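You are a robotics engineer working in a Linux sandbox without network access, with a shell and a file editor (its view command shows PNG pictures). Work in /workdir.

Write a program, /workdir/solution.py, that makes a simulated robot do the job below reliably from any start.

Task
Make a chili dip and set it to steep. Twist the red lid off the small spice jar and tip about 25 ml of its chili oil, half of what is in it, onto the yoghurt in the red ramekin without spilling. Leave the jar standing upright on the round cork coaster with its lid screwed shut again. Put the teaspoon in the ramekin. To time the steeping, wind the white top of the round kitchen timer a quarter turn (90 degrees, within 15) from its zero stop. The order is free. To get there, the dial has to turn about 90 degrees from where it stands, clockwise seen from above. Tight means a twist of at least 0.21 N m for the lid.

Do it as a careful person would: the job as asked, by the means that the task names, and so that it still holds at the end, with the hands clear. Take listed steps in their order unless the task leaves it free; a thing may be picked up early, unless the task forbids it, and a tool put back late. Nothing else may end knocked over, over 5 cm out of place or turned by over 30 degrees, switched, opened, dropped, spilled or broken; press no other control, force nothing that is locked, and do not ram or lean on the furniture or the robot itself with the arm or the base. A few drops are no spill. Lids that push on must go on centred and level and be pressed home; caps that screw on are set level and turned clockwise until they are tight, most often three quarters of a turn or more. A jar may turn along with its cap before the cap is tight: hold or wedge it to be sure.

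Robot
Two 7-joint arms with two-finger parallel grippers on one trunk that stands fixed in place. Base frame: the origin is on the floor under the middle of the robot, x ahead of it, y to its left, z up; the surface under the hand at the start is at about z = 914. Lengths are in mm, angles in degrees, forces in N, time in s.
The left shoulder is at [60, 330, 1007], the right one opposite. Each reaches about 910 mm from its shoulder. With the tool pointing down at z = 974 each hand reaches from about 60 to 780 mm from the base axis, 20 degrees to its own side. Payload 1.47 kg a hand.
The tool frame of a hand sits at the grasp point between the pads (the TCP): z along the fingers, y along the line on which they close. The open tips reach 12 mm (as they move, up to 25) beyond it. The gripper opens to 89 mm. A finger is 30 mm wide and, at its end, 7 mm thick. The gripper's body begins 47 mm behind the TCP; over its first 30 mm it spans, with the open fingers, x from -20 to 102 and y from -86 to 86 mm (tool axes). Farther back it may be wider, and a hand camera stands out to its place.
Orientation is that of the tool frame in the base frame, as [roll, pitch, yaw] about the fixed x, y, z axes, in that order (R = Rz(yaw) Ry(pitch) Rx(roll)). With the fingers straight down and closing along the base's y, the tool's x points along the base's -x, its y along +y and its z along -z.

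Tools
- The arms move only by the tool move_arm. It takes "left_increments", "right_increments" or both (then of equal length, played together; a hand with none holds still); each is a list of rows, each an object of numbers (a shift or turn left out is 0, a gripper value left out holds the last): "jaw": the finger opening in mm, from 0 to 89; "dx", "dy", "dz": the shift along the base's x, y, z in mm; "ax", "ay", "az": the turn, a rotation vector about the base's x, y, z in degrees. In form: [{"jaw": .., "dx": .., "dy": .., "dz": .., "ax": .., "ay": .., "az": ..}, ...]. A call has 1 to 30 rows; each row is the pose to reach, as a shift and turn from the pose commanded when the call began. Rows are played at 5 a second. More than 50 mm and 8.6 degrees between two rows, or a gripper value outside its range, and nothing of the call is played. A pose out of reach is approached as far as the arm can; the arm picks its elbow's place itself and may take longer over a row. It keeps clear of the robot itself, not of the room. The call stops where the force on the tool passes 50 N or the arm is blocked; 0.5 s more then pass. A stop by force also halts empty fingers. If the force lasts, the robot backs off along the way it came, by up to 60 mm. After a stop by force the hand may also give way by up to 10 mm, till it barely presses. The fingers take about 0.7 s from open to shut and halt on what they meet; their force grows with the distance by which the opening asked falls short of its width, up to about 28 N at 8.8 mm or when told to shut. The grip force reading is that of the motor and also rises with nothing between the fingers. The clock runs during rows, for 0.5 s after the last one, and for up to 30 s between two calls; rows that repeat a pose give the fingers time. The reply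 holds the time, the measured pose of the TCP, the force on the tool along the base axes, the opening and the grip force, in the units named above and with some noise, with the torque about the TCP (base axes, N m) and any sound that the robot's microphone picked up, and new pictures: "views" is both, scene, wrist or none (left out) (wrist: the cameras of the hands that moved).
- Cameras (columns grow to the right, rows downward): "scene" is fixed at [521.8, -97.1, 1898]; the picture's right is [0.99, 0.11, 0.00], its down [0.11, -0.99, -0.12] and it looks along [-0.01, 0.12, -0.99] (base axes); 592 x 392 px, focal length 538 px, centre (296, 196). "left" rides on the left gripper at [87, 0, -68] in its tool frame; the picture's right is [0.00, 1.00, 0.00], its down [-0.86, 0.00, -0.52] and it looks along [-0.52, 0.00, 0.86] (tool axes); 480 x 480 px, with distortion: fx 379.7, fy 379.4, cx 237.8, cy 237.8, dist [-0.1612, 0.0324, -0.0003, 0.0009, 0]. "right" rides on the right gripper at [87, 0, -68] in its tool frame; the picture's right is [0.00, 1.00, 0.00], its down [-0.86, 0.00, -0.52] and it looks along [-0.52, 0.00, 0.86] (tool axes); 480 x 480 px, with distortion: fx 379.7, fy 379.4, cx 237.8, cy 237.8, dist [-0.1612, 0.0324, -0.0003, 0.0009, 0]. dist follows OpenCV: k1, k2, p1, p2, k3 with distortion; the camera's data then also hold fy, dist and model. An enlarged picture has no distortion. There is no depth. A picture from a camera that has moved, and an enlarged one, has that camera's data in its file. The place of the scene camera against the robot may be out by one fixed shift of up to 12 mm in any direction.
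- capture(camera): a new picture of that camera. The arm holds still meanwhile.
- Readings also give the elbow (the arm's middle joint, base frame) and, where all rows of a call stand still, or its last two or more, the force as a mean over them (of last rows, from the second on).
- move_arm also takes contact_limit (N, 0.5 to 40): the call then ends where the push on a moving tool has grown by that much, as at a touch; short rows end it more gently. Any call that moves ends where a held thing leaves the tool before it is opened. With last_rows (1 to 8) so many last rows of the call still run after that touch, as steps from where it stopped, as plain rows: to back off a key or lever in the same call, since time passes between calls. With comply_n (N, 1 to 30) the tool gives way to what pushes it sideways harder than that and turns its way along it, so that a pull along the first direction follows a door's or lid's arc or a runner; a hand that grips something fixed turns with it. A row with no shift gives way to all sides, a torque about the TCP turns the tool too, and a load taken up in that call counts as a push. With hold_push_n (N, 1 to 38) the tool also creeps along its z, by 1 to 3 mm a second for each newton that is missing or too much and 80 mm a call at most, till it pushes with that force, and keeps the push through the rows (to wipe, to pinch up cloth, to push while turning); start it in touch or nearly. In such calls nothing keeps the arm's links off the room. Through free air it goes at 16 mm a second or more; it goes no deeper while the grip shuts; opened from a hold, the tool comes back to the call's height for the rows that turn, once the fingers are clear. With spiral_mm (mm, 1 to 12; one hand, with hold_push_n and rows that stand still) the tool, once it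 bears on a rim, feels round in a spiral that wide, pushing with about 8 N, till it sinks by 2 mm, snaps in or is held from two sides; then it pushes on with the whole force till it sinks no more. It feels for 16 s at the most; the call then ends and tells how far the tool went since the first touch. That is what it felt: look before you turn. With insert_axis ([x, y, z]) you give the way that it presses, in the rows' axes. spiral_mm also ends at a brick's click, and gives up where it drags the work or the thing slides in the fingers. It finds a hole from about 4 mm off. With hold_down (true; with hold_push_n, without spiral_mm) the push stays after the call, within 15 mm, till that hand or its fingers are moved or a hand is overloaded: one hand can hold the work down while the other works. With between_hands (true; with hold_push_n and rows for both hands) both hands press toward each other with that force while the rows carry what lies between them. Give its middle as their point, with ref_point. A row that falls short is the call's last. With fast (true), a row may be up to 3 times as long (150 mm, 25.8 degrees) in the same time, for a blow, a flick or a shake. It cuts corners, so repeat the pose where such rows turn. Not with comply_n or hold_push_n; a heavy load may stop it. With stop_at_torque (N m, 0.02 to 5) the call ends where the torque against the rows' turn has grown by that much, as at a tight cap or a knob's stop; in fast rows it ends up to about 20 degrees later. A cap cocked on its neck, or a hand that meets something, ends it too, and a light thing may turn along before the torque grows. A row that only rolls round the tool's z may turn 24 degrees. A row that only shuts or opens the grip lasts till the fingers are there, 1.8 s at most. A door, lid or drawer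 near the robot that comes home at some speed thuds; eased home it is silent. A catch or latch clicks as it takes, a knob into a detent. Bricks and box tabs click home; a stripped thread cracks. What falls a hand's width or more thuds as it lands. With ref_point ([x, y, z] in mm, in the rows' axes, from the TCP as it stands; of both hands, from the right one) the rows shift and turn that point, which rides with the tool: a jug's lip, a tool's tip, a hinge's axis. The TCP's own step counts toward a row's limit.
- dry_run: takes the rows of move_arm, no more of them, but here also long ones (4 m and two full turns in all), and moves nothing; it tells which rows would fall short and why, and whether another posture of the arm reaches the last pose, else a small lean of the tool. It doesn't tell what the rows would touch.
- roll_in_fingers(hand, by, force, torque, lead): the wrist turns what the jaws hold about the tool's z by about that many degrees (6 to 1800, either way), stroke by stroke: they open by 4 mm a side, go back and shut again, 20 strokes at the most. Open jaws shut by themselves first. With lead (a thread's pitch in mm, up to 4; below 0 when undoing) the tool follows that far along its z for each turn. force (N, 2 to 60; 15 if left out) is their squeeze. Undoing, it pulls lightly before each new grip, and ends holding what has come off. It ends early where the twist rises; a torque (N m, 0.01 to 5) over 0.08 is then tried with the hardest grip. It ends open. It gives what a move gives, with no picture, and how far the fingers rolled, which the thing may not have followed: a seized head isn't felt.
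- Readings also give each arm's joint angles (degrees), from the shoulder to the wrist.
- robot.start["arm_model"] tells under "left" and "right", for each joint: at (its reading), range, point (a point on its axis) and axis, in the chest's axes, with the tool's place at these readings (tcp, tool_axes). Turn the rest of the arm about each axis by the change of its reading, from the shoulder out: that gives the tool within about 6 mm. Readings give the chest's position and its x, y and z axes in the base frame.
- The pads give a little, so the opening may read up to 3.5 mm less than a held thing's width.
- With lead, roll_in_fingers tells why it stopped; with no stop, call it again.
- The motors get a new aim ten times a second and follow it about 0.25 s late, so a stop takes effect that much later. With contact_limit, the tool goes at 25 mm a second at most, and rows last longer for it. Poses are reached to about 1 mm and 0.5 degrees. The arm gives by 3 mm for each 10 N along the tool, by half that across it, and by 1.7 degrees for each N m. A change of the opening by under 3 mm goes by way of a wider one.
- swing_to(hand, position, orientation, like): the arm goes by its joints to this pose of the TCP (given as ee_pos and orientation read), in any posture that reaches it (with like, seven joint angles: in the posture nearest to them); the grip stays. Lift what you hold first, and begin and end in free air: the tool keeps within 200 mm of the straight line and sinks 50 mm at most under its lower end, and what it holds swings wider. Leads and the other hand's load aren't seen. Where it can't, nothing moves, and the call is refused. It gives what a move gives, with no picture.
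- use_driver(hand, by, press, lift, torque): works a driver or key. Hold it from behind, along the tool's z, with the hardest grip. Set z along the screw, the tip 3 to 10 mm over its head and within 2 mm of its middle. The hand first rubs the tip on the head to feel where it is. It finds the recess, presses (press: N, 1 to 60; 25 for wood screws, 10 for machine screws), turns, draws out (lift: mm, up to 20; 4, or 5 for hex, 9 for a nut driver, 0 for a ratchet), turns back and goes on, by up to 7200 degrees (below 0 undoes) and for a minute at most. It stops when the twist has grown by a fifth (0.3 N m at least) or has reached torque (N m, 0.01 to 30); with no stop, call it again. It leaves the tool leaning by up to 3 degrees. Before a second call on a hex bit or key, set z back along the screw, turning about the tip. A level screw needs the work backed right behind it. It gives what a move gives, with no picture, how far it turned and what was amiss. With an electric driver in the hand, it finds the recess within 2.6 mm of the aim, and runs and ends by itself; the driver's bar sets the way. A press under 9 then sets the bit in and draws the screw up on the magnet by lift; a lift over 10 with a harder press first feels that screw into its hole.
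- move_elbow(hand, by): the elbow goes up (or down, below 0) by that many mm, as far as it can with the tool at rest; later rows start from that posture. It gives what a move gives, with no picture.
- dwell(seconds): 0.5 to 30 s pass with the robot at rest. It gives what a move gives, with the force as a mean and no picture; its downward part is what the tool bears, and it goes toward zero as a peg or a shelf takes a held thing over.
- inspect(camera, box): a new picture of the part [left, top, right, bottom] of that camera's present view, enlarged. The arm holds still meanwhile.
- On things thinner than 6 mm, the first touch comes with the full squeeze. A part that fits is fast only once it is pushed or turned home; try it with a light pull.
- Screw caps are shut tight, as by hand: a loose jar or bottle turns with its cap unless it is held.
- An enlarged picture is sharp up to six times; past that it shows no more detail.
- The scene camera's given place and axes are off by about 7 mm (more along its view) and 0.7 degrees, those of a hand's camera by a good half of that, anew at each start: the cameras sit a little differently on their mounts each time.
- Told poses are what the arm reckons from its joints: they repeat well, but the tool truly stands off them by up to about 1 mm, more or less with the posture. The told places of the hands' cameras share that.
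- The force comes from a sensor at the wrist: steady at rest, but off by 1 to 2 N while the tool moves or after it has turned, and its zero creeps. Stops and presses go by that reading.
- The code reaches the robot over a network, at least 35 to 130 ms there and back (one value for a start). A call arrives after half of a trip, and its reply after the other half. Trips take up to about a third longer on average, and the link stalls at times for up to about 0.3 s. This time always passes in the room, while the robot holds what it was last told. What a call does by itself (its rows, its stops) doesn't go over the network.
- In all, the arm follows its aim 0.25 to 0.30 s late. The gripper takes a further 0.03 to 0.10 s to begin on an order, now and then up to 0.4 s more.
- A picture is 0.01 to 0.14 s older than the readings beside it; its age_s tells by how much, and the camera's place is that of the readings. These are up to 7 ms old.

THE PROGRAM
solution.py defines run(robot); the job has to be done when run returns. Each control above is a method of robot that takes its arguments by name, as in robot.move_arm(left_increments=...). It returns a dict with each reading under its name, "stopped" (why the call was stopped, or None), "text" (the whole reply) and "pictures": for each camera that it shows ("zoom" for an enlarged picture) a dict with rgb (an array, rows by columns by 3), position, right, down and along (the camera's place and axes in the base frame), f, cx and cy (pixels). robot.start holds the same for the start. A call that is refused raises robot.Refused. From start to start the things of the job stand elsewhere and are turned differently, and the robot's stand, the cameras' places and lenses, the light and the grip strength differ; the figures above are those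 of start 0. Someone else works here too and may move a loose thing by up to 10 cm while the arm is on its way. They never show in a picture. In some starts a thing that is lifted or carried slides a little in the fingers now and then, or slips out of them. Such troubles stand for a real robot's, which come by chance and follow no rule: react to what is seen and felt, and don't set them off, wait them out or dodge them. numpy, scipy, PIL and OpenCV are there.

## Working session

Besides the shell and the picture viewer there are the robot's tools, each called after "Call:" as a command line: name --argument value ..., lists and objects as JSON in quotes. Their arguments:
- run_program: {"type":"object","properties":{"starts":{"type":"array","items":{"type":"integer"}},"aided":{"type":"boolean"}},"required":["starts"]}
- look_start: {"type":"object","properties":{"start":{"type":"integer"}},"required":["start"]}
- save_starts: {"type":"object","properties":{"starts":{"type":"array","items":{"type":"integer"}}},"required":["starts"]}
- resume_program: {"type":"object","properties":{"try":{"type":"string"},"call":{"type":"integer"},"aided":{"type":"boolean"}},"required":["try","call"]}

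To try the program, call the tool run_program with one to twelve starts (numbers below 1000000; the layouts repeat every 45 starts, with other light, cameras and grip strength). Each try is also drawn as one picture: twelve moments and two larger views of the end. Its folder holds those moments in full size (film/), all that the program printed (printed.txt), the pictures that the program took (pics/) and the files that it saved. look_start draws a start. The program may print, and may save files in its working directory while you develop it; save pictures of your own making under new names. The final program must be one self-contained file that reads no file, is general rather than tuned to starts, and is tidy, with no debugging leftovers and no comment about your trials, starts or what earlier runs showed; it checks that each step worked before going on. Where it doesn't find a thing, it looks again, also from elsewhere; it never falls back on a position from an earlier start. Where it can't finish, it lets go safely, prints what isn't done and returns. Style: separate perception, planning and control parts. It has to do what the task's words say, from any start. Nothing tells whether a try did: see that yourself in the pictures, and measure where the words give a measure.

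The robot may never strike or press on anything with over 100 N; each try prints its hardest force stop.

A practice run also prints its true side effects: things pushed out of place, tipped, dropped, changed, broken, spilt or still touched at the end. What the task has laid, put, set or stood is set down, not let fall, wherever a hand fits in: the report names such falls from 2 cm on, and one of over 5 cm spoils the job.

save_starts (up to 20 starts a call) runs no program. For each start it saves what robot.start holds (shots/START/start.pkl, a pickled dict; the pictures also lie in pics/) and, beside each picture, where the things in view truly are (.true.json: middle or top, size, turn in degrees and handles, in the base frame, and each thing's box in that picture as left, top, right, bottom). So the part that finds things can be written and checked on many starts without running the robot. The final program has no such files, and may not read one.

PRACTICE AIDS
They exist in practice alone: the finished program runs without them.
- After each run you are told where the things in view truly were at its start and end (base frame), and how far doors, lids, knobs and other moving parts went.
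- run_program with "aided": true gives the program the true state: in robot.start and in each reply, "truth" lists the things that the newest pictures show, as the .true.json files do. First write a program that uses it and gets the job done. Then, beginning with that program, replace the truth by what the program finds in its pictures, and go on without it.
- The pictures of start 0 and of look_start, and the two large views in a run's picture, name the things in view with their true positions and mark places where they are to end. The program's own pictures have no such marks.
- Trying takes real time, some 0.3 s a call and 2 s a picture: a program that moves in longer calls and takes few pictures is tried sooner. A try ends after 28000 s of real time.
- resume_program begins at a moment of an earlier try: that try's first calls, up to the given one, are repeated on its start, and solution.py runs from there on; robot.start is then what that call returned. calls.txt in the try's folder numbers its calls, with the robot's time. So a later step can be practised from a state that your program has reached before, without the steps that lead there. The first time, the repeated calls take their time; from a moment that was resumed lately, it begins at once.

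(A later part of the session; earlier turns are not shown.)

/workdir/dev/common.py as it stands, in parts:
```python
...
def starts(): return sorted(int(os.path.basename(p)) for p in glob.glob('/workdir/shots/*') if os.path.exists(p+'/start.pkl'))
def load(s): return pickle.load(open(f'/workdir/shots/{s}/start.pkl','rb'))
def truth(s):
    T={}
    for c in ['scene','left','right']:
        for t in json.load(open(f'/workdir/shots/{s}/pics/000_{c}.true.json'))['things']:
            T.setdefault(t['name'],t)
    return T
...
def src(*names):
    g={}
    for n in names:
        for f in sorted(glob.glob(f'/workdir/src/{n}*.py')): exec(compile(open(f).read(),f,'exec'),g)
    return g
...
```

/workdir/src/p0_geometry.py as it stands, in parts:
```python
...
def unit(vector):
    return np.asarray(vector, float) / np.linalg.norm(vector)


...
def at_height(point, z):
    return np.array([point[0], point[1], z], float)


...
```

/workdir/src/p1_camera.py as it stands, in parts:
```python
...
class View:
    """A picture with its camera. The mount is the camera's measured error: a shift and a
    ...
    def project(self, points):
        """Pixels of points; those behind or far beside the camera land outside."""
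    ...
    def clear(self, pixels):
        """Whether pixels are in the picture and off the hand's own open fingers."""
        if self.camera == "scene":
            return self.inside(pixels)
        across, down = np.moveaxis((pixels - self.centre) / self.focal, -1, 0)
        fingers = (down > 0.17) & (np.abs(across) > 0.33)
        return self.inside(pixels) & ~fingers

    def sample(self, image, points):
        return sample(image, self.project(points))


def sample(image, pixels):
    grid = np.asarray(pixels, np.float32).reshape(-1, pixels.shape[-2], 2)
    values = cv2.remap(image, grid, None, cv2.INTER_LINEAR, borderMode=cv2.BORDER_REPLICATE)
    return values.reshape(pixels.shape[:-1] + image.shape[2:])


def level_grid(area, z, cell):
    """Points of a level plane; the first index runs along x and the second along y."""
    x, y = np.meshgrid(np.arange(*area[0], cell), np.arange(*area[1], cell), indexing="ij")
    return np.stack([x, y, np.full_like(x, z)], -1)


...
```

View /workdir/view/a.png

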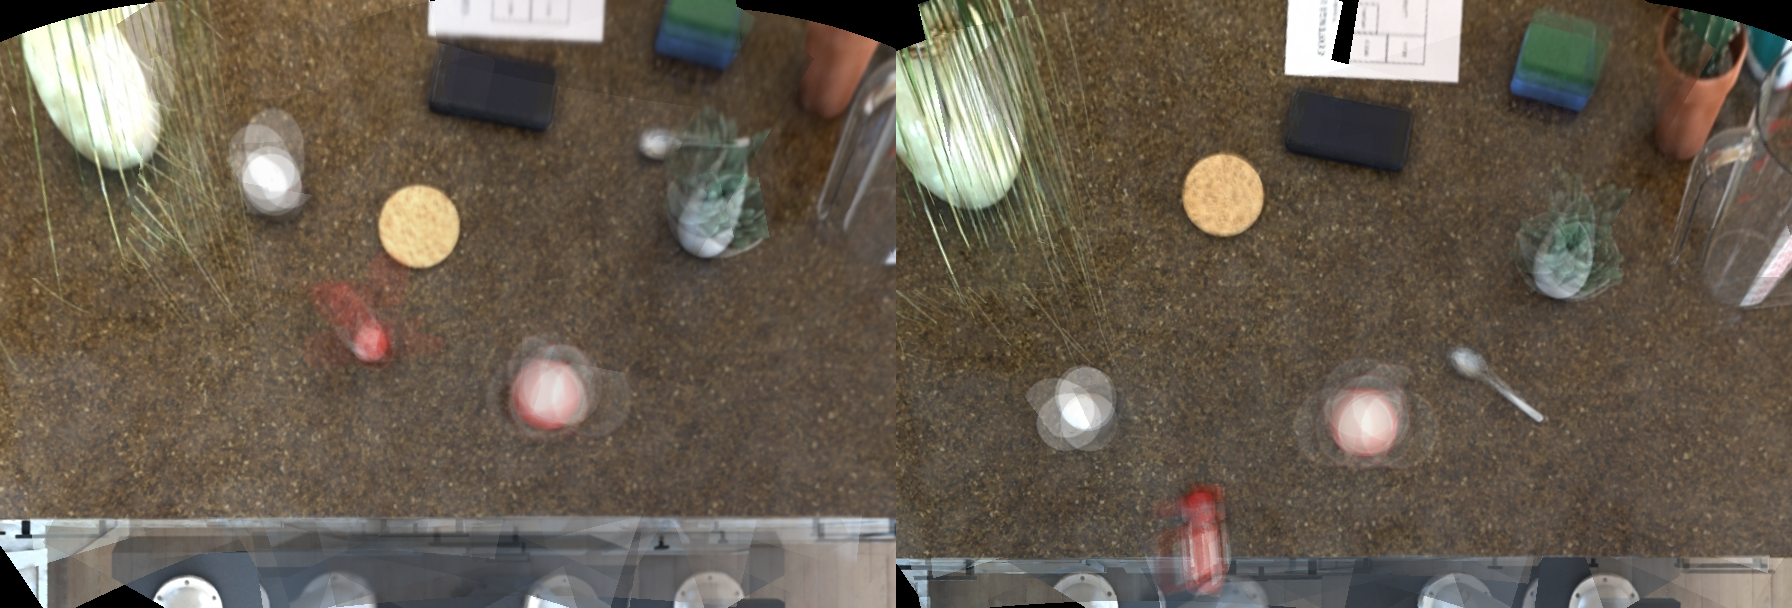

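```bash
cd /workdir/dev; cat > t2.py <<'E'
from common import *
np.set_printoptions(precision=2,suppress=True,linewidth=200)
G=src('p0','p1'); globals().update(G)
grid=level_grid(((300,750),(-400,350)),914,10)
D={}
for s in starts():
    d=load(s); T=truth(s)
    for c in ['left','right']:
        v=View(d['pictures'][c],c); px=v.project(grid); ok=v.clear(px)
        im=cv2.GaussianBlur(v.rgb,(0,0),1.5).astype(np.float32)
        S=sample(im,px)[ok]; c0=np.median(S,0)
        def f(x): 
            l=np.log((x+8)/(c0+8)); return np.stack([l[...,1],l[...,0]-l[...,1],l[...,2]-l[...,1]],-1)
        D.setdefault('c0',[]).append(c0); D.setdefault('counter',[]).extend(f(S)[::5])
        for n,k,z in [('lid','lid',1017),('coaster','coaster',920),('dial','dial',976),('yog','ramekin',950),('succ','succulent',1000),('spoon','teaspoon',922),('ramwall','ramekin',945)]:
            if k not in T or (n=='lid' and s%45==43): continue
            P=at_height(T[k]['centre'],z)
            if n=='ramwall': P=P+44*unit(at_height(v.position,z)-P)
            u=v.project(P[None])
            if v.clear(u)[0]: D.setdefault(n,[]).append(f(sample(im,u)[0])); D.setdefault(n+'_rgb',[]).append(sample(im,u)[0])
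for k,v in D.items():
    print(f'{k:12s}',len(v),*[np.percentile(np.array(v)[:,i],[3,10,50,90,97]) for i in range(3)])
E
python3 t2.py
```

```text
c0           154 [ 64.12  70.61  82.32  95.55 100.62] [54.   59.63 69.51 81.03 85.26] [41.37 47.19 55.49 64.56 67.95]
counter      63095 [-0.31 -0.16 -0.    0.23  0.91] [-0.16 -0.05 -0.    0.04  0.14] [-0.16 -0.11 -0.    0.1   0.2 ]
lid          97 [-0.25 -0.21 -0.13 -0.03  0.07] [0.79 0.84 0.93 1.   1.02] [0.09 0.13 0.17 0.2  0.21]
lid_rgb      97 [153.5  163.94 192.81 221.72 237.13] [46.88 49.   60.81 73.63 78.08] [42.98 46.   58.   72.11 76.12]
coaster      104 [0.72 0.76 0.82 0.86 0.88] [0.01 0.03 0.04 0.07 0.07] [-0.18 -0.15 -0.11 -0.09 -0.08]
coaster_rgb  104 [165.36 181.41 209.44 235.01 245.07] [131.18 145.53 169.63 192.05 201.11] [ 90.47 100.79 119.73 138.99 146.32]
dial         80 [1.03 1.08 1.17 1.22 1.24] [-0.19 -0.18 -0.16 -0.15 -0.13] [0.17 0.18 0.2  0.22 0.23]
dial_rgb     80 [198.7  213.65 244.08 255.   255.  ] [199.6  214.73 246.5  255.   255.  ] [198.15 216.94 246.   255.   255.  ]
yog          105 [1.02 1.05 1.11 1.15 1.16] [-0.17 -0.16 -0.15 -0.14 -0.14] [0.15 0.16 0.17 0.19 0.2 ]
yog_rgb      105 [174.74 197.42 228.   253.6  254.88] [173.54 197.65 224.88 251.26 255.  ] [169.78 188.2  217.22 245.39 254.  ]
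spoon        90 [-0.32 -0.13  0.31  0.65  0.81] [-0.16 -0.14 -0.09 -0.02  0.01] [-0.04 -0.    0.11  0.18  0.2 ]
spoon_rgb    90 [ 51.48  64.17 100.08 157.16 178.63] [ 46.53  53.16  92.76 152.   172.83] [ 36.55  44.2   85.86 145.73 164.3 ]
ramwall      107 [-1.15 -1.02 -0.56  0.36  0.78] [0.15 0.46 1.06 1.29 1.32] [0.03 0.07 0.17 0.24 0.31]
ramwall_rgb  107 [ 85.27  98.35 140.4  210.7  226.63] [ 17.04  20.13  35.16 101.24 154.7 ] [ 14.35  17.54  33.49 104.32 152.18]
succ         16 [0.2  0.31 0.6  0.79 0.84] [-0.54 -0.54 -0.51 -0.49 -0.47] [0.09 0.09 0.13 0.18 0.18]
succ_rgb     16 [ 56.4   67.28  87.7  114.59 116.16] [ 84.74  99.64 130.91 159.2  166.15] [ 74.52  87.93 120.03 152.18 160.14]
```

```bash
cd /workdir; ls; ls src dev; cat src/p0_geometry.py; cat src/p1_camera.py
```

```text
dev
pics
runs
shots
solution.py
src
start0
view
dev:
a1.py
a2.py
common.py
ctl0.py
e1.py
e2.py
e3.py
e4.py
e5.py
e6.py
e7.py
e8.py
lib0.py
mk.sh
sh.py
t1.py
t2.py
vol.py

src:
p0_geometry.py
p1_camera.py
"""Make a chili dip and set it to steep.

The left hand lifts the jar by its lid and the right hand takes it round the body. The
left hand unscrews the lid, the right hand pours, the left hand screws the lid on again
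and stands the jar on the coaster. The spoon follows, and the timer comes last because
it runs down. Lengths are in mm, angles in degrees, forces in N.
"""
import itertools
import math
from dataclasses import dataclass, field

import cv2
import numpy as np
from scipy import ndimage
from scipy.optimize import least_squares
from scipy.spatial.transform import Rotation

# ======================================================================================
# Geometry
# ======================================================================================

UP = np.array([0.0, 0.0, 1.0])
FINGERS_DOWN = np.diag([-1.0, 1.0, -1.0])
SIDES = {"left": 1, "right": -1}


def turn(vector):
    """The rotation matrix of a rotation vector in degrees."""
    return cv2.Rodrigues(np.radians(np.asarray(vector, float)))[0]


def turn_of(matrix):
    """The rotation vector, in degrees, of a rotation matrix."""
    return Rotation.from_matrix(matrix).as_rotvec(degrees=True)


def unit(vector):
    return np.asarray(vector, float) / np.linalg.norm(vector)


def heading(yaw):
    return np.array([math.cos(math.radians(yaw)), math.sin(math.radians(yaw)), 0.0])


def yaw_of(vector):
    return math.degrees(math.atan2(vector[1], vector[0]))


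def wrap(angle):
    return (angle + 180.0) % 360.0 - 180.0


def angle_between(a, b):
    return math.degrees(math.acos(np.clip(unit(a) @ unit(b), -1.0, 1.0)))


def turn_between(a, b):
    """The shortest rotation vector that takes direction a to direction b."""
    axis = np.cross(a, b)
    return axis / max(np.linalg.norm(axis), 1e-12) * angle_between(a, b)


def level_distance(a, b):
    return math.hypot(a[0] - b[0], a[1] - b[1])


def at_height(point, z):
    return np.array([point[0], point[1], z], float)


def tool_axes(yaw, lean=0.0, roll=0.0):
    """Fingers down with the camera facing yaw; lean swings the fingers toward yaw and
    roll swings them to the left of it."""
    return turn([0, 0, yaw]) @ turn([roll, 0, 0]) @ turn([0, -lean, 0]) @ FINGERS_DOWN


@dataclass
class Pose:
    p: np.ndarray
    R: np.ndarray

    def to_base(self, local):
        return np.asarray(local) @ self.R.T + self.p

    def to_local(self, point):
        return (np.asarray(point) - self.p) @ self.R

    def shifted(self, shift):
        return Pose(self.p + shift, self.R)

    def advanced(self, distance):
        return self.shifted(self.R[:, 2] * distance)

    def rolled(self, angle):
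        return Pose(self.p, self.R @ turn([0, 0, angle]))

    def swing_and_yaw(self):
        """The axes as a yaw with the fingers down, followed by a swing of the fingers."""
        swing = turn_between(-UP, self.R[:, 2])
        return swing, yaw_of(-(turn(-swing) @ self.R)[:, 0])

    @staticmethod
    def placing(local, point, axes):
        """The pose with these axes that brings a point of the tool to a place."""
        return Pose(np.asarray(point, float) - axes @ local, axes)


def blend(a, b, step, angle_step):
    """Evenly spaced poses after a, up to and with b."""
    rotation = turn_of(b.R @ a.R.T)
    count = max(1, math.ceil(max(np.linalg.norm(b.p - a.p) / step,
                                 np.linalg.norm(rotation) / angle_step)))
    return [Pose(a.p + (b.p - a.p) * k / count, turn(rotation * k / count) @ a.R)
            for k in range(1, count + 1)]


# ======================================================================================
# Perception: cameras
# ======================================================================================

COUNTER_Z = 914.0
WORK_AREA = ((180.0, 940.0), (-560.0, 560.0))


class View:
    """A picture with its camera. The mount is the camera's measured error: a shift and a
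    rotation vector, both along the camera's own axes."""

    def __init__(self, picture, camera, mount=None):
        self.picture, self.camera, self.rgb = picture, camera, picture["rgb"]
        told = np.column_stack([picture["right"], picture["down"], picture["along"]])
        mount = np.zeros(6) if mount is None else mount
        self.position = np.asarray(picture["position"], float) + told @ mount[:3]
        self.axes = told @ turn(mount[3:])
        self.focal = np.array([picture["f"], picture.get("fy", picture["f"])], float)
        self.centre = np.array([picture["cx"], picture["cy"]], float)
        self.lens = np.asarray(picture.get("dist", np.zeros(5)), float)
        self.size = np.array(self.rgb.shape[1::-1])

    def remounted(self, mount):
        return View(self.picture, self.camera, mount)

    def project(self, points):
        """Pixels of points; those behind or far beside the camera land outside."""
        local = (np.asarray(points, float) - self.position) @ self.axes
        depth = np.maximum(local[..., 2], 1.0)
        x = np.clip(local[..., 0] / depth, -1.3, 1.3)
        y = np.clip(local[..., 1] / depth, -1.3, 1.3)
        k1, k2, p1, p2, k3 = self.lens
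        r2 = x * x + y * y
        radial = 1 + r2 * (k1 + r2 * (k2 + r2 * k3))
        pixels = np.stack([x * radial + 2 * p1 * x * y + p2 * (r2 + 2 * x * x),
                           y * radial + 2 * p2 * x * y + p1 * (r2 + 2 * y * y)], -1)
        return np.where(local[..., 2:] > 1.0, pixels * self.focal + self.centre, -1e3)

    def local_rays(self, pixels):
        pixels = np.asarray(pixels, float)
        flat = ((pixels - self.centre) / self.focal).reshape(-1, 1, 2)
        ideal = cv2.undistortPoints(flat, np.eye(3), self.lens).reshape(pixels.shape)
        return np.concatenate([ideal, np.ones(pixels.shape[:-1] + (1,))], -1)

    def on_level(self, pixels, z):
        """Where the rays through these pixels meet the level plane at height z."""
        rays = self.local_rays(pixels) @ self.axes.T
        return self.position + rays * (z - self.position[2]) / np.minimum(rays[..., 2:], -1e-3)

    def mm_per_pixel(self, point):
        return np.linalg.norm(np.asarray(point) - self.position) / self.focal[0]

    def inside(self, pixels, margin=1.0):
        return np.all((pixels >= margin) & (pixels <= self.size - 1 - margin), axis=-1)

    def clear(self, pixels):
        """Whether pixels are in the picture and off the hand's own open fingers."""
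        if self.camera == "scene":
            return self.inside(pixels)
        across, down = np.moveaxis((pixels - self.centre) / self.focal, -1, 0)
        fingers = (down > 0.17) & (np.abs(across) > 0.33)
        return self.inside(pixels) & ~fingers

    def sample(self, image, points):
        return sample(image, self.project(points))


def sample(image, pixels):
    grid = np.asarray(pixels, np.float32).reshape(-1, pixels.shape[-2], 2)
    values = cv2.remap(image, grid, None, cv2.INTER_LINEAR, borderMode=cv2.BORDER_REPLICATE)
    return values.reshape(pixels.shape[:-1] + image.shape[2:])


def level_grid(area, z, cell):
    """Points of a level plane; the first index runs along x and the second along y."""
    x, y = np.meshgrid(np.arange(*area[0], cell), np.arange(*area[1], cell), indexing="ij")
    return np.stack([x, y, np.full_like(x, z)], -1)


def counter_texture(view, grid):
    """The fine pattern of the picture laid onto the counter's plane, and where it is sharp."""
    pixels = view.project(grid)
    grey = np.log(view.rgb.astype(np.float32).mean(2) + 20)
    flat = sample(grey, pixels)
    pattern = cv2.GaussianBlur(flat, (0, 0), 0.8) - cv2.GaussianBlur(flat, (0, 0), 3.0)
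    sight = view.position - grid
    steep = sight[..., 2] > 0.5 * np.linalg.norm(sight, axis=-1)
    return pattern, view.clear(pixels) & steep


def parabola_peak(before, at, after):
    return 0.5 * (before - after) / np.minimum(before - 2 * at + after, -1e-9)


def match_counter(views, cell=1.25, half=14, reach=13, spacing=30):
    """Spots of the counter seen in two views: (view, view, pixels, pixels) for each pair."""
    grid = level_grid(WORK_AREA, COUNTER_Z, cell)
    textures = [counter_texture(view, grid) for view in views]
    wide = half + reach
    kernel = np.ones((2 * wide + 1,) * 2, np.uint8)
    usable = [cv2.erode(seen.astype(np.uint8), kernel, borderValue=0) for _, seen in textures]
    pairs = []
    for a, b in itertools.combinations(range(len(views)), 2):
        first, second = [], []
        for i, j in np.argwhere((usable[a] & usable[b])[::spacing, ::spacing]) * spacing:
            score = cv2.matchTemplate(
                textures[b][0][i - wide:i + wide + 1, j - wide:j + wide + 1],
                textures[a][0][i - half:i + half + 1, j - half:j + half + 1],
                cv2.TM_CCOEFF_NORMED)
            u, v = np.unravel_index(score.argmax(), score.shape)
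            if score[u, v] > 0.5 and 0 < u < 2 * reach and 0 < v < 2 * reach:
                shift = np.array([u - reach + parabola_peak(*score[u - 1:u + 2, v]),
                                  v - reach + parabola_peak(*score[u, v - 1:v + 2]), 0.0])
                first.append(grid[i, j])
                second.append(grid[i, j] + shift * cell)
        if len(first) >= 5:
            pairs.append((a, b, views[a].project(first), views[b].project(second)))
    return pairs


def calibrate_mounts(views):
    """The mount errors of both hand cameras that make their views of the counter agree."""
    pairs = match_counter(views)
    prior = np.tile([4.0, 4.0, 4.0, 0.5, 0.5, 0.5], 2)

    def mounts_of(values):
        return {"left": values[:6], "right": values[6:]}

    def disagreement(values):
        mounts = mounts_of(values)
        placed = [view.remounted(mounts[view.camera]) for view in views]
        gaps = [(placed[a].on_level(first, COUNTER_Z) - placed[b].on_level(second, COUNTER_Z))
                [:, :2].ravel() for a, b, first, second in pairs]
        return np.concatenate(gaps + [values / prior])

    values = np.zeros(12)
    for scale in (4.0, 0.7):
        values = least_squares(disagreement, values, loss="cauchy", f_scale=scale).x
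    return mounts_of(values), float(np.median(np.abs(disagreement(values))))
```

```bash
cd /workdir; cat dev/common.py; cat dev/ctl0.py; cat dev/e8.py; cat dev/mk.sh; cat dev/sh.py; nproc; free -g
```

```text
import pickle, json, glob, os, numpy as np, cv2
def starts(): return sorted(int(os.path.basename(p)) for p in glob.glob('/workdir/shots/*') if os.path.exists(p+'/start.pkl'))
def load(s): return pickle.load(open(f'/workdir/shots/{s}/start.pkl','rb'))
def truth(s):
    T={}
    for c in ['scene','left','right']:
        for t in json.load(open(f'/workdir/shots/{s}/pics/000_{c}.true.json'))['things']:
            T.setdefault(t['name'],t)
    return T
def sheet(ims,cols,path):
    h=max(i.shape[0] for i in ims); w=max(i.shape[1] for i in ims)
    rows=(len(ims)+cols-1)//cols
    o=np.zeros((rows*h,cols*w,3),np.uint8)
    for k,i in enumerate(ims):
        if i.ndim==2: i=np.dstack([i]*3)
        o[k//cols*h:k//cols*h+i.shape[0],k%cols*w:k%cols*w+i.shape[1]]=i
    cv2.imwrite(path,o[:,:,::-1])
def lab(im,t):
    im=np.ascontiguousarray(im).copy(); cv2.putText(im,str(t),(4,18),0,0.6,(0,0,0),3);cv2.putText(im,str(t),(4,18),0,0.6,(255,255,0),1); return im
def lp(path):
    path=path.replace('.png','')
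    p=json.load(open(path+'.json'))
    for k in ['position','right','down','along','dist']:
        if k in p: p[k]=np.array(p[k],float)
    p['rgb']=np.ascontiguousarray(cv2.imread(path+'.png')[:,:,::-1]); return p
def src(*names):
    g={}
    for n in names:
        for f in sorted(glob.glob(f'/workdir/src/{n}*.py')): exec(compile(open(f).read(),f,'exec'),g)
    return g
def runviews(run,G,mounts=None):
    V=[]
    for f in sorted(glob.glob(run+'/pics/*.png')):
        cam=f.split('_')[-1][:-4]
        v=G['View'](lp(f),cam,None if mounts is None else mounts.get(cam)); v.file=f; V.append(v)
    return V
class Arm:
    def __init__(self, rig, name):
        self.rig, self.name, self.side = rig, name, SIDES[name]
        self.shoulder = np.array([60, 330 * self.side, 1007.])
        self.aim = self.pose
    def read(self, k): return self.rig.reply[self.name + "_" + k]
    @property
    def pose(self):
        return Pose(np.array(self.read("ee_pos"), float), Rotation.from_euler("xyz", self.read("orientation"), degrees=True).as_matrix())
    def rows(self, poses, jaw=None):
        out = []
        for pose in poses:
            row = dict(zip(("dx", "dy", "dz", "ax", "ay", "az"), map(float, np.r_[pose.p - self.aim.p, turn_of(pose.R @ self.aim.R.T)])))
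            if jaw is not None: row["jaw"] = float(jaw)
            out.append(row)
        return out
    def follow(self, poses, jaw=None, **kw):
        for i in range(0, len(poses), 30):
            part = poses[i:i + 30]
            r = self.rig.reply = self.rig.robot.move_arm(**{self.name + "_increments": self.rows(part, jaw)}, **kw)
            if r["stopped"] or "out of reach" in r["text"]:
                print("STOP", r["stopped"], r["text"][-300:]); self.aim = self.pose; return False
            self.aim = part[-1]
        return True
    def winding(self, pose):
        return (self.side * (pose.swing_and_yaw()[1] - yaw_of(pose.p - self.shoulder))) % 360
    def arc(self, a, b, step=45, angle_step=8):
        sa, ya = a.swing_and_yaw(); sb, yb = b.swing_and_yaw()
        wa, wb = self.winding(a), self.winding(b); j7 = self.read("joint angles")[6]
        if j7 < -90 and wa > 270: wa -= 360
        if j7 > 90 and wa < 90: wa += 360
        dy = self.side * (wb - wa) + wrap(yaw_of(b.p - self.shoulder) - yaw_of(a.p - self.shoulder))
        n = max(1, math.ceil(max(np.linalg.norm(b.p - a.p) / step, (np.linalg.norm(sb - sa) + abs(dy)) / angle_step)))
        return [Pose(a.p + (b.p - a.p) * k / n, turn(sa + (sb - sa) * k / n) @ tool_axes(ya + dy * k / n)) for k in range(1, n + 1)]
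    def go(self, pose, **kw): return self.follow(self.arc(self.aim, pose), **kw)
class Rig:
    def __init__(self, robot):
        self.robot, self.reply = robot, robot.start
        self.left, self.right = Arm(self, "left"), Arm(self, "right")
def run(robot):
    g=Rig(robot)
    def P(arm,x,y,z,yaw,lean): return Pose(np.array([x,y*arm.side,z],float),tool_axes(yaw*arm.side,lean))
    park=(270,400,1250,70,0)
    g.right.go(P(g.right,*park)); robot.capture(camera='right')
    for arm in (g.left,g.right):
        views=[(420,60,1230,20,-5),(470,170,1250,100,-20),(500,120,1260,165,-35),(440,250,1240,250,-10),(350,330,1230,20,0)]
        for v in views:
            arm.go(P(arm,*v)); r=robot.capture(camera=arm.name); print(arm.name,arm.read('joint angles'),round(arm.winding(arm.aim)),arm.pose.p-arm.aim.p)
        arm.go(P(arm,*park))
    robot.capture(camera='scene')
    r=robot.dry_run(left_increments=[{'dx':100},{'dx':700},{'dx':100,'az':170}]); print({k:v for k,v in r.items() if k not in ('truth',) and not k.startswith(('left_','right_'))})
#!/bin/bash
cd /workdir/dev; cat "$@" > ../solution.py
import sys,glob,cv2
from common import *
def show(files,cols=3,out='/workdir/view/a.png',scale=1):
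    ims=[]
    for f in files:
        im=cv2.imread(f)[:,:,::-1]
        if scale!=1: im=cv2.resize(im,None,fx=scale,fy=scale,interpolation=cv2.INTER_AREA)
        ims.append(lab(im,'/'.join(f.split('/')[-1:]).replace('.png','')))
    sheet(ims,cols,out)
if __name__=='__main__':
    show(sys.argv[3:],int(sys.argv[1]),scale=float(sys.argv[2]))
2
               total        used        free      shared  buff/cache   available
Mem:               3           0           3           0           0           3
Swap:              0           0           0
```

```bash
cd /workdir; cat dev/lib0.py; cat dev/a2.py; ls runs; ls runs/013_start9/pics; cat runs/013_start9/printed.txt | head -50
```

```text
import numpy as np, cv2, pickle, math
from scipy.spatial.transform import Rotation as Rot
np.set_printoptions(precision=2, suppress=True, linewidth=200)
def rv(v): return Rot.from_rotvec(np.radians(np.asarray(v,float))).as_matrix()
def rvec(R): return np.degrees(Rot.from_matrix(R).as_rotvec())
def rpy(o): return Rot.from_euler('xyz',o,degrees=True).as_matrix()
def torpy(R): return Rot.from_matrix(R).as_euler('xyz',degrees=True)
def Rz(a): return rv([0,0,a])
def Ry(a): return rv([0,a,0])
def Rx(a): return rv([a,0,0])
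DOWN=rpy([180,0,180])
def hand(yaw,lean=0): return Rz(yaw)@Ry(-lean)@DOWN
class Kin:
    def __init__(s,start,side):
        m=start['arm_model'][side]; c=np.array(start['chest position'])
        s.q0=np.array(m['at']); s.lim=np.array(m['range']); s.pt=np.array(m['point'])+c
        s.ax=np.array(m['axis']); s.ax/=np.linalg.norm(s.ax,axis=1)[:,None]
        s.p0=np.array(m['tcp'])+c; s.R0=Rot.from_matrix(np.array(m['tool_axes']).T).as_matrix()
        s.K=[np.array([[0,-a[2],a[1]],[a[2],0,-a[0]],[-a[1],a[0],0]]) for a in s.ax]
        s.K2=[k@k for k in s.K]
    def fk(s,q):
        R=np.eye(3); t=np.zeros(3); P=np.empty((7,3)); A=np.empty((7,3))
        for i,d in enumerate(np.radians(q-s.q0)):
            P[i]=R@s.pt[i]+t; A[i]=R@s.ax[i]
            R=R@(np.eye(3)+math.sin(d)*s.K[i]+(1-math.cos(d))*s.K2[i])
            t=P[i]-R@s.pt[i]
        return R@s.p0+t,R@s.R0,P,A
    def ik(s,p,R,q,it=60):
        q=np.array(q,float)
        for _ in range(it):
            pp,RR,P,A=s.fk(q)
            e=np.r_[p-pp,200*cv2.Rodrigues(R@RR.T)[0].ravel()]
            n=np.linalg.norm(e)
            if n<0.3: break
            J=np.vstack([np.cross(A,pp-P).T,200*A.T])
            e*=min(1,80/n)
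            q=np.clip(q+np.degrees(J.T@np.linalg.solve(J@J.T+100*np.eye(6),e)),s.lim[:,0]+2,s.lim[:,1]-2)
        return q,n
class Bot:
    def __init__(s,robot):
        s.r=robot; s.last=robot.start; s.cmd={h:s.pose(h) for h in ('left','right')}; s.n=0
    def pose(s,h): return np.array(s.last[h+'_ee_pos']),rpy(s.last[h+'_orientation'])
    def q(s,h): return np.array(s.last[h+'_joint angles'])
    def rows(s,h,poses,jaw=None):
        p0,R0=s.cmd[h]; out=[]
        for p,R in poses:
            d=p-p0; a=rvec(R@R0.T)
            row=dict(zip(['dx','dy','dz','ax','ay','az'],map(float,np.r_[d,a])))
            if jaw is not None: row['jaw']=float(jaw)
            out.append(row)
        return out
    def play(s,h,poses,jaw=None,**kw):
        for i in range(0,len(poses),30):
            ch=poses[i:i+30]
            s.last=s.r.move_arm(**{h+'_increments':s.rows(h,ch,jaw)},**kw)
            if s.last['stopped']:
                print('STOP',h,s.last['stopped']); s.cmd[h]=s.pose(h); return s.last
            s.cmd[h]=ch[-1]
        return s.last
    def go(s,h,p=None,R=None,jaw=None,step=35,turn=7,hold=0,**kw):
        p0,R0=s.cmd[h]; p=p0 if p is None else np.array(p,float); R=R0 if R is None else R
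        a=rvec(R@R0.T); n=max(1,int(np.ceil(max(np.linalg.norm(p-p0)/step,np.linalg.norm(a)/turn))))
        return s.play(h,[(p0+(p-p0)*k/n,rv(a*k/n)@R0) for k in range(1,n+1)]+[(p,R)]*hold,jaw,**kw)
    def spin(s,h,ang,lead=0,turn=15,**kw):
        p0,R0=s.cmd[h]; n=int(np.ceil(abs(ang)/turn))
        return s.play(h,[(p0+R0[:,2]*lead*ang/360*k/n,R0@Rz(ang*k/n)) for k in range(1,n+1)],**kw)
    def swing(s,h,p,R,like=None):
        kw={} if like is None else {'like':[float(v) for v in like]}
        s.last=s.r.swing_to(hand=h,position=[float(v) for v in p],orientation=[float(v) for v in torpy(R)],**kw)
        s.cmd[h]=(np.array(p,float),R) if not s.last['stopped'] else s.pose(h)
        return s.last
    def show(s,tag,hs=('left','right')):
        l=s.last
        for h in hs:
            p,R=s.pose(h)
            print(f"{tag:10s} t={l['t']} {h[0]} p={l[h+'_ee_pos']} dp={p-s.cmd[h][0]} dr={rvec(R@s.cmd[h][1].T)} F={l[h+'_ft_force']} T={l[h+'_ft_torque']} w={l[h+'_gripper_width']} g={l[h+'_finger_force']} q={l[h+'_joint angles']}")
    def truth(s,name,rep=None):
        for t in (rep or s.last).get('truth',[]) if isinstance((rep or s.last).get('truth',[]),list) else (rep or s.last)['truth']['things']:
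            if t['name']==name: return t
    def save(s,pic,name):
        cv2.imwrite(name+'.png',pic['rgb'][:,:,::-1]); pickle.dump(pic,open(name+'.pkl','wb'))
CAM=np.array([87,0,-68.])
def look_pose(target,dist,yaw,lean,off=15):
    R=hand(yaw,lean); a=np.radians(31-off); d=R@np.array([-np.sin(a),0,np.cos(a)])
    return np.array(target)-d*dist-R@CAM,R
def proj(pic,P):
    d=np.asarray(P,float)-pic['position']; x=d@pic['right']/(d@pic['along']); y=d@pic['down']/(d@pic['along'])
    if 'dist' in pic:
        k=pic['dist']; r2=x*x+y*y; g=1+k[0]*r2+k[1]*r2*r2; x=x*g; y=y*g
    return np.stack([pic['cx']+pic['f']*x,pic['cy']+pic.get('fy',pic['f'])*y],-1)
def zoom(robot,cam,pic,P,rad):
    u,v=proj(pic,P); r=rad*pic['f']/np.linalg.norm(P-pic['position'])
    return robot.inspect(camera=cam,box=[int(max(0,u-r)),int(max(0,v-r)),int(min(480,u+r)),int(min(480,v+r))])
def sh(b,tag,h='left'):
    l=b.last; print(f"{tag:8s} t={l['t']} p={l[h+'_ee_pos']} o={l[h+'_orientation']} F={l[h+'_ft_force']} T={l[h+'_ft_torque']} w={l[h+'_gripper_width']} j7={l[h+'_joint angles'][6]}", [x[:90] for x in l['text'].split('\n') if not x.startswith(('t:','left_','right_','chest','left joints','right joints'))])
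exec(open('lib0.py').read())
from common import *
import sys
from scipy.optimize import least_squares
def samp(p,P,im=None):
    uv=proj(p,P).astype(np.float32); return cv2.remap(p['rgb'] if im is None else im,uv[...,0],uv[...,1],cv2.INTER_LINEAR)
def rim(p,c,z=960):
    f=p['rgb'].astype(np.float32); w=f.min(2)
    for it in range(3):
        a=np.radians(np.arange(0,360,3)); r=np.arange(36,52,.1) if it==0 else np.arange(R-1.5,R+1.5,.05)
        A,Rr=np.meshgrid(a,r,indexing='ij')
        s=samp(p,np.stack([c[0]+Rr*np.cos(A),c[1]+Rr*np.sin(A),0*A+z],-1),np.log(w+15))
        g=cv2.Sobel(cv2.GaussianBlur(s,(0,0),2),cv2.CV_32F,1,0)
        e=r[g.argmin(1)]; pts=c+np.stack([e*np.cos(a),e*np.sin(a)],-1)
        x=least_squares(lambda x:np.linalg.norm(pts-x[:2],axis=1)-x[2],[*c,43],loss='cauchy',f_scale=.4); c=x.x[:2]; R=x.x[2]
    return c,R,np.median(abs(x.fun))
fs=sorted(glob.glob('../runs/010_start0/pics/*zoom.png'))[-12:]
out=[]
for f,t in zip(fs,[0,73,75,77,79,81,83,85,88,92,100,120]):
    p=lp(f); c,R,e=rim(p,np.array([426,-172.]))
    az=np.arctan2(*(c-p['position'][:2])[::-1])
    a=az+np.radians(np.linspace(-60,60,400)); z=np.linspace(950,922,141)
    A,Z=np.meshgrid(a,z); Rw=37.5+(Z-930)*0.08
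    w=samp(p,np.stack([c[0]+Rw*np.cos(A),c[1]+Rw*np.sin(A),Z],-1))
    g=cv2.GaussianBlur(w.astype(np.float32),(0,0),1.5); g=cv2.Sobel(g,cv2.CV_32F,0,1); m=np.linalg.norm(g[:,100:300].mean(1),axis=1); m[:25]=0
    print(t,c,round(R,2),round(e,2),round(z[m.argmax()],2))
    for k in range(0,141,25): w[k,:12]=(255,255,0); w[k,200:206]=(255,255,0)
    out.append(lab(np.clip(w*1.6,0,255).astype(np.uint8),t))
sheet(out,3,'../view/a.png')
004_start43
006_start0
007_start0
008_start0
009_start0
010_start0
011_start0
012_start0
013_start39
013_start43
013_start9
000_left.json
000_left.png
000_right.json
000_right.png
000_scene.json
000_scene.png
002_right.json
002_right.png
004_left.json
004_left.png
007_left.json
007_left.png
009_left.json
009_left.png
012_left.json
012_left.png
015_left.json
015_left.png
018_right.json
018_right.png
021_right.json
021_right.png
023_right.json
023_right.png
026_right.json
026_right.png
029_right.json
029_right.png
031_scene.json
031_scene.png
left [39.0, 7.5, -5.4, 62.5, 5.0, 112.9, -124.2] 57 [-0.6  0.2  0.9]
left [27.0, -6.8, -14.6, 80.9, 17.0, 97.5, -64.1] 121 [-0.2  0.2  0.4]
left [20.8, -18.6, 6.1, 101.4, -5.6, 63.1, 13.3] 191 [ 0.4 -0.2  0.6]
left [6.4, -9.3, 10.5, 81.6, -8.9, 106.7, 84.4] 262 [ 0.1 -0.4  0.4]
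left [45.0, -31.7, -25.2, 97.1, -13.7, 111.5, -142.1] 20 [ 0.6 -0.2 -0.1]
right [34.5, 7.5, 0.0, 63.1, 4.4, 112.4, -124.0] 57 [ 0.1  1.6 -1.4]
right [22.1, -6.5, -10.1, 80.9, 17.5, 97.6, -64.5] 121 [ 0.8  0.5 -0.8]
right [16.2, -19.0, 9.6, 101.8, -3.6, 62.5, 11.7] 191 [ 0.9  0.4 -0.7]
right [1.8, -9.5, 14.3, 81.7, -8.1, 106.5, 83.7] 262 [ 0.3  0.9 -0.1]
right [37.4, -30.2, -21.3, 97.5, -11.3, 110.4, -145.4] 20 [ 0.4  0.3 -0.1]
{'stopped': None, 'text': 'left hand would fall short: row 2, 3 (row 2: the arm is stretched; short by 413.0 mm and 0.0 degrees; another posture of the arm reaches the last pose)', 'left hand would fall short': 'row 2, 3 (row 2: the arm is stretched; short by 413.0 mm and 0.0 degrees; another posture of the arm reaches the last pose)', 'pictures': {}}
```

```bash
cd /workdir/dev; python3 sh.py 4 0.8 ../runs/013_start9/pics/*.png; cat ../shots/0/pics/000_scene.true.json | python3 -c "import json,sys; d=json.load(sys.stdin); [print(t) for t in d['things']]; print({k:v for k,v in d.items() if k!='things'})"
```

```text
{'name': 'spice jar', 'centre': [535.0, 111.0, 964.0], 'size': [43.0, 43.0, 100.0], 'yaw': 9.0, 'tilt': 0, 'foot_top_z': [914.0, 1014.0], 'box': [310, 132, 336, 158]}
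{'name': 'ramekin', 'centre': [426.0, -172.0, 937.0], 'size': [90.0, 88.0, 46.0], 'yaw': -26.0, 'tilt': 0, 'foot_top_z': [914.0, 960.0], 'box': [214, 270, 267, 324]}
{'name': 'coaster', 'centre': [408.0, 33.0, 917.0], 'size': [100.0, 100.0, 6.0], 'yaw': -40.0, 'tilt': 0, 'foot_top_z': [914.0, 920.0], 'box': [220, 153, 275, 208]}
{'name': 'teaspoon', 'centre': [716.0, -131.0, 921.0], 'size': [140.0, 29.0, 14.0], 'yaw': 71.0, 'tilt': 0, 'foot_top_z': [914.0, 928.0], 'handles': [[710.0, -149.0, 921.0]], 'box': [390, 255, 429, 328]}
{'name': 'dial', 'centre': [486.0, 193.0, 962.0], 'moves': 'turns', 'axis': [0.0, 0.0, -1.0], 'pivot': [486.0, 193.0, 953.0], 'now': 0.0, 'shut_open': [0.0, 355.0], 'box': [283, 75, 318, 112]}
{'name': 'lid', 'centre': [535.0, 111.0, 1008.0], 'size': [39.0, 39.0, 18.0], 'yaw': 9.0, 'tilt': 0, 'foot_top_z': [999.0, 1017.0], 'box': [312, 122, 336, 147]}
{'name': 'kitchen timer', 'centre': [486.0, 193.0, 931.0], 'size': [62.0, 62.0, 34.0], 'yaw': -113.0, 'tilt': 0, 'foot_top_z': [914.0, 948.0], 'box': [283, 99, 317, 116]}
{'name': 'grass leaves', 'centre': [646.0, 358.0, 1092.0], 'moves': 'turns', 'axis': [0.31, -0.95, 0.0], 'pivot': [753.0, 403.0, 1067.0], 'now': 1.4, 'shut_open': [-85.0, 70.0], 'box': [329, 0, 448, 71]}
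{'name': 'grass leaves', 'centre': [694.0, 327.0, 1073.0], 'moves': 'turns', 'axis': [0.81, -0.59, 0.0], 'pivot': [759.0, 395.0, 1067.0], 'now': 0.3, 'shut_open': [-85.0, 70.0], 'box': [362, 0, 475, 64]}
{'time_s': 0.0}
```

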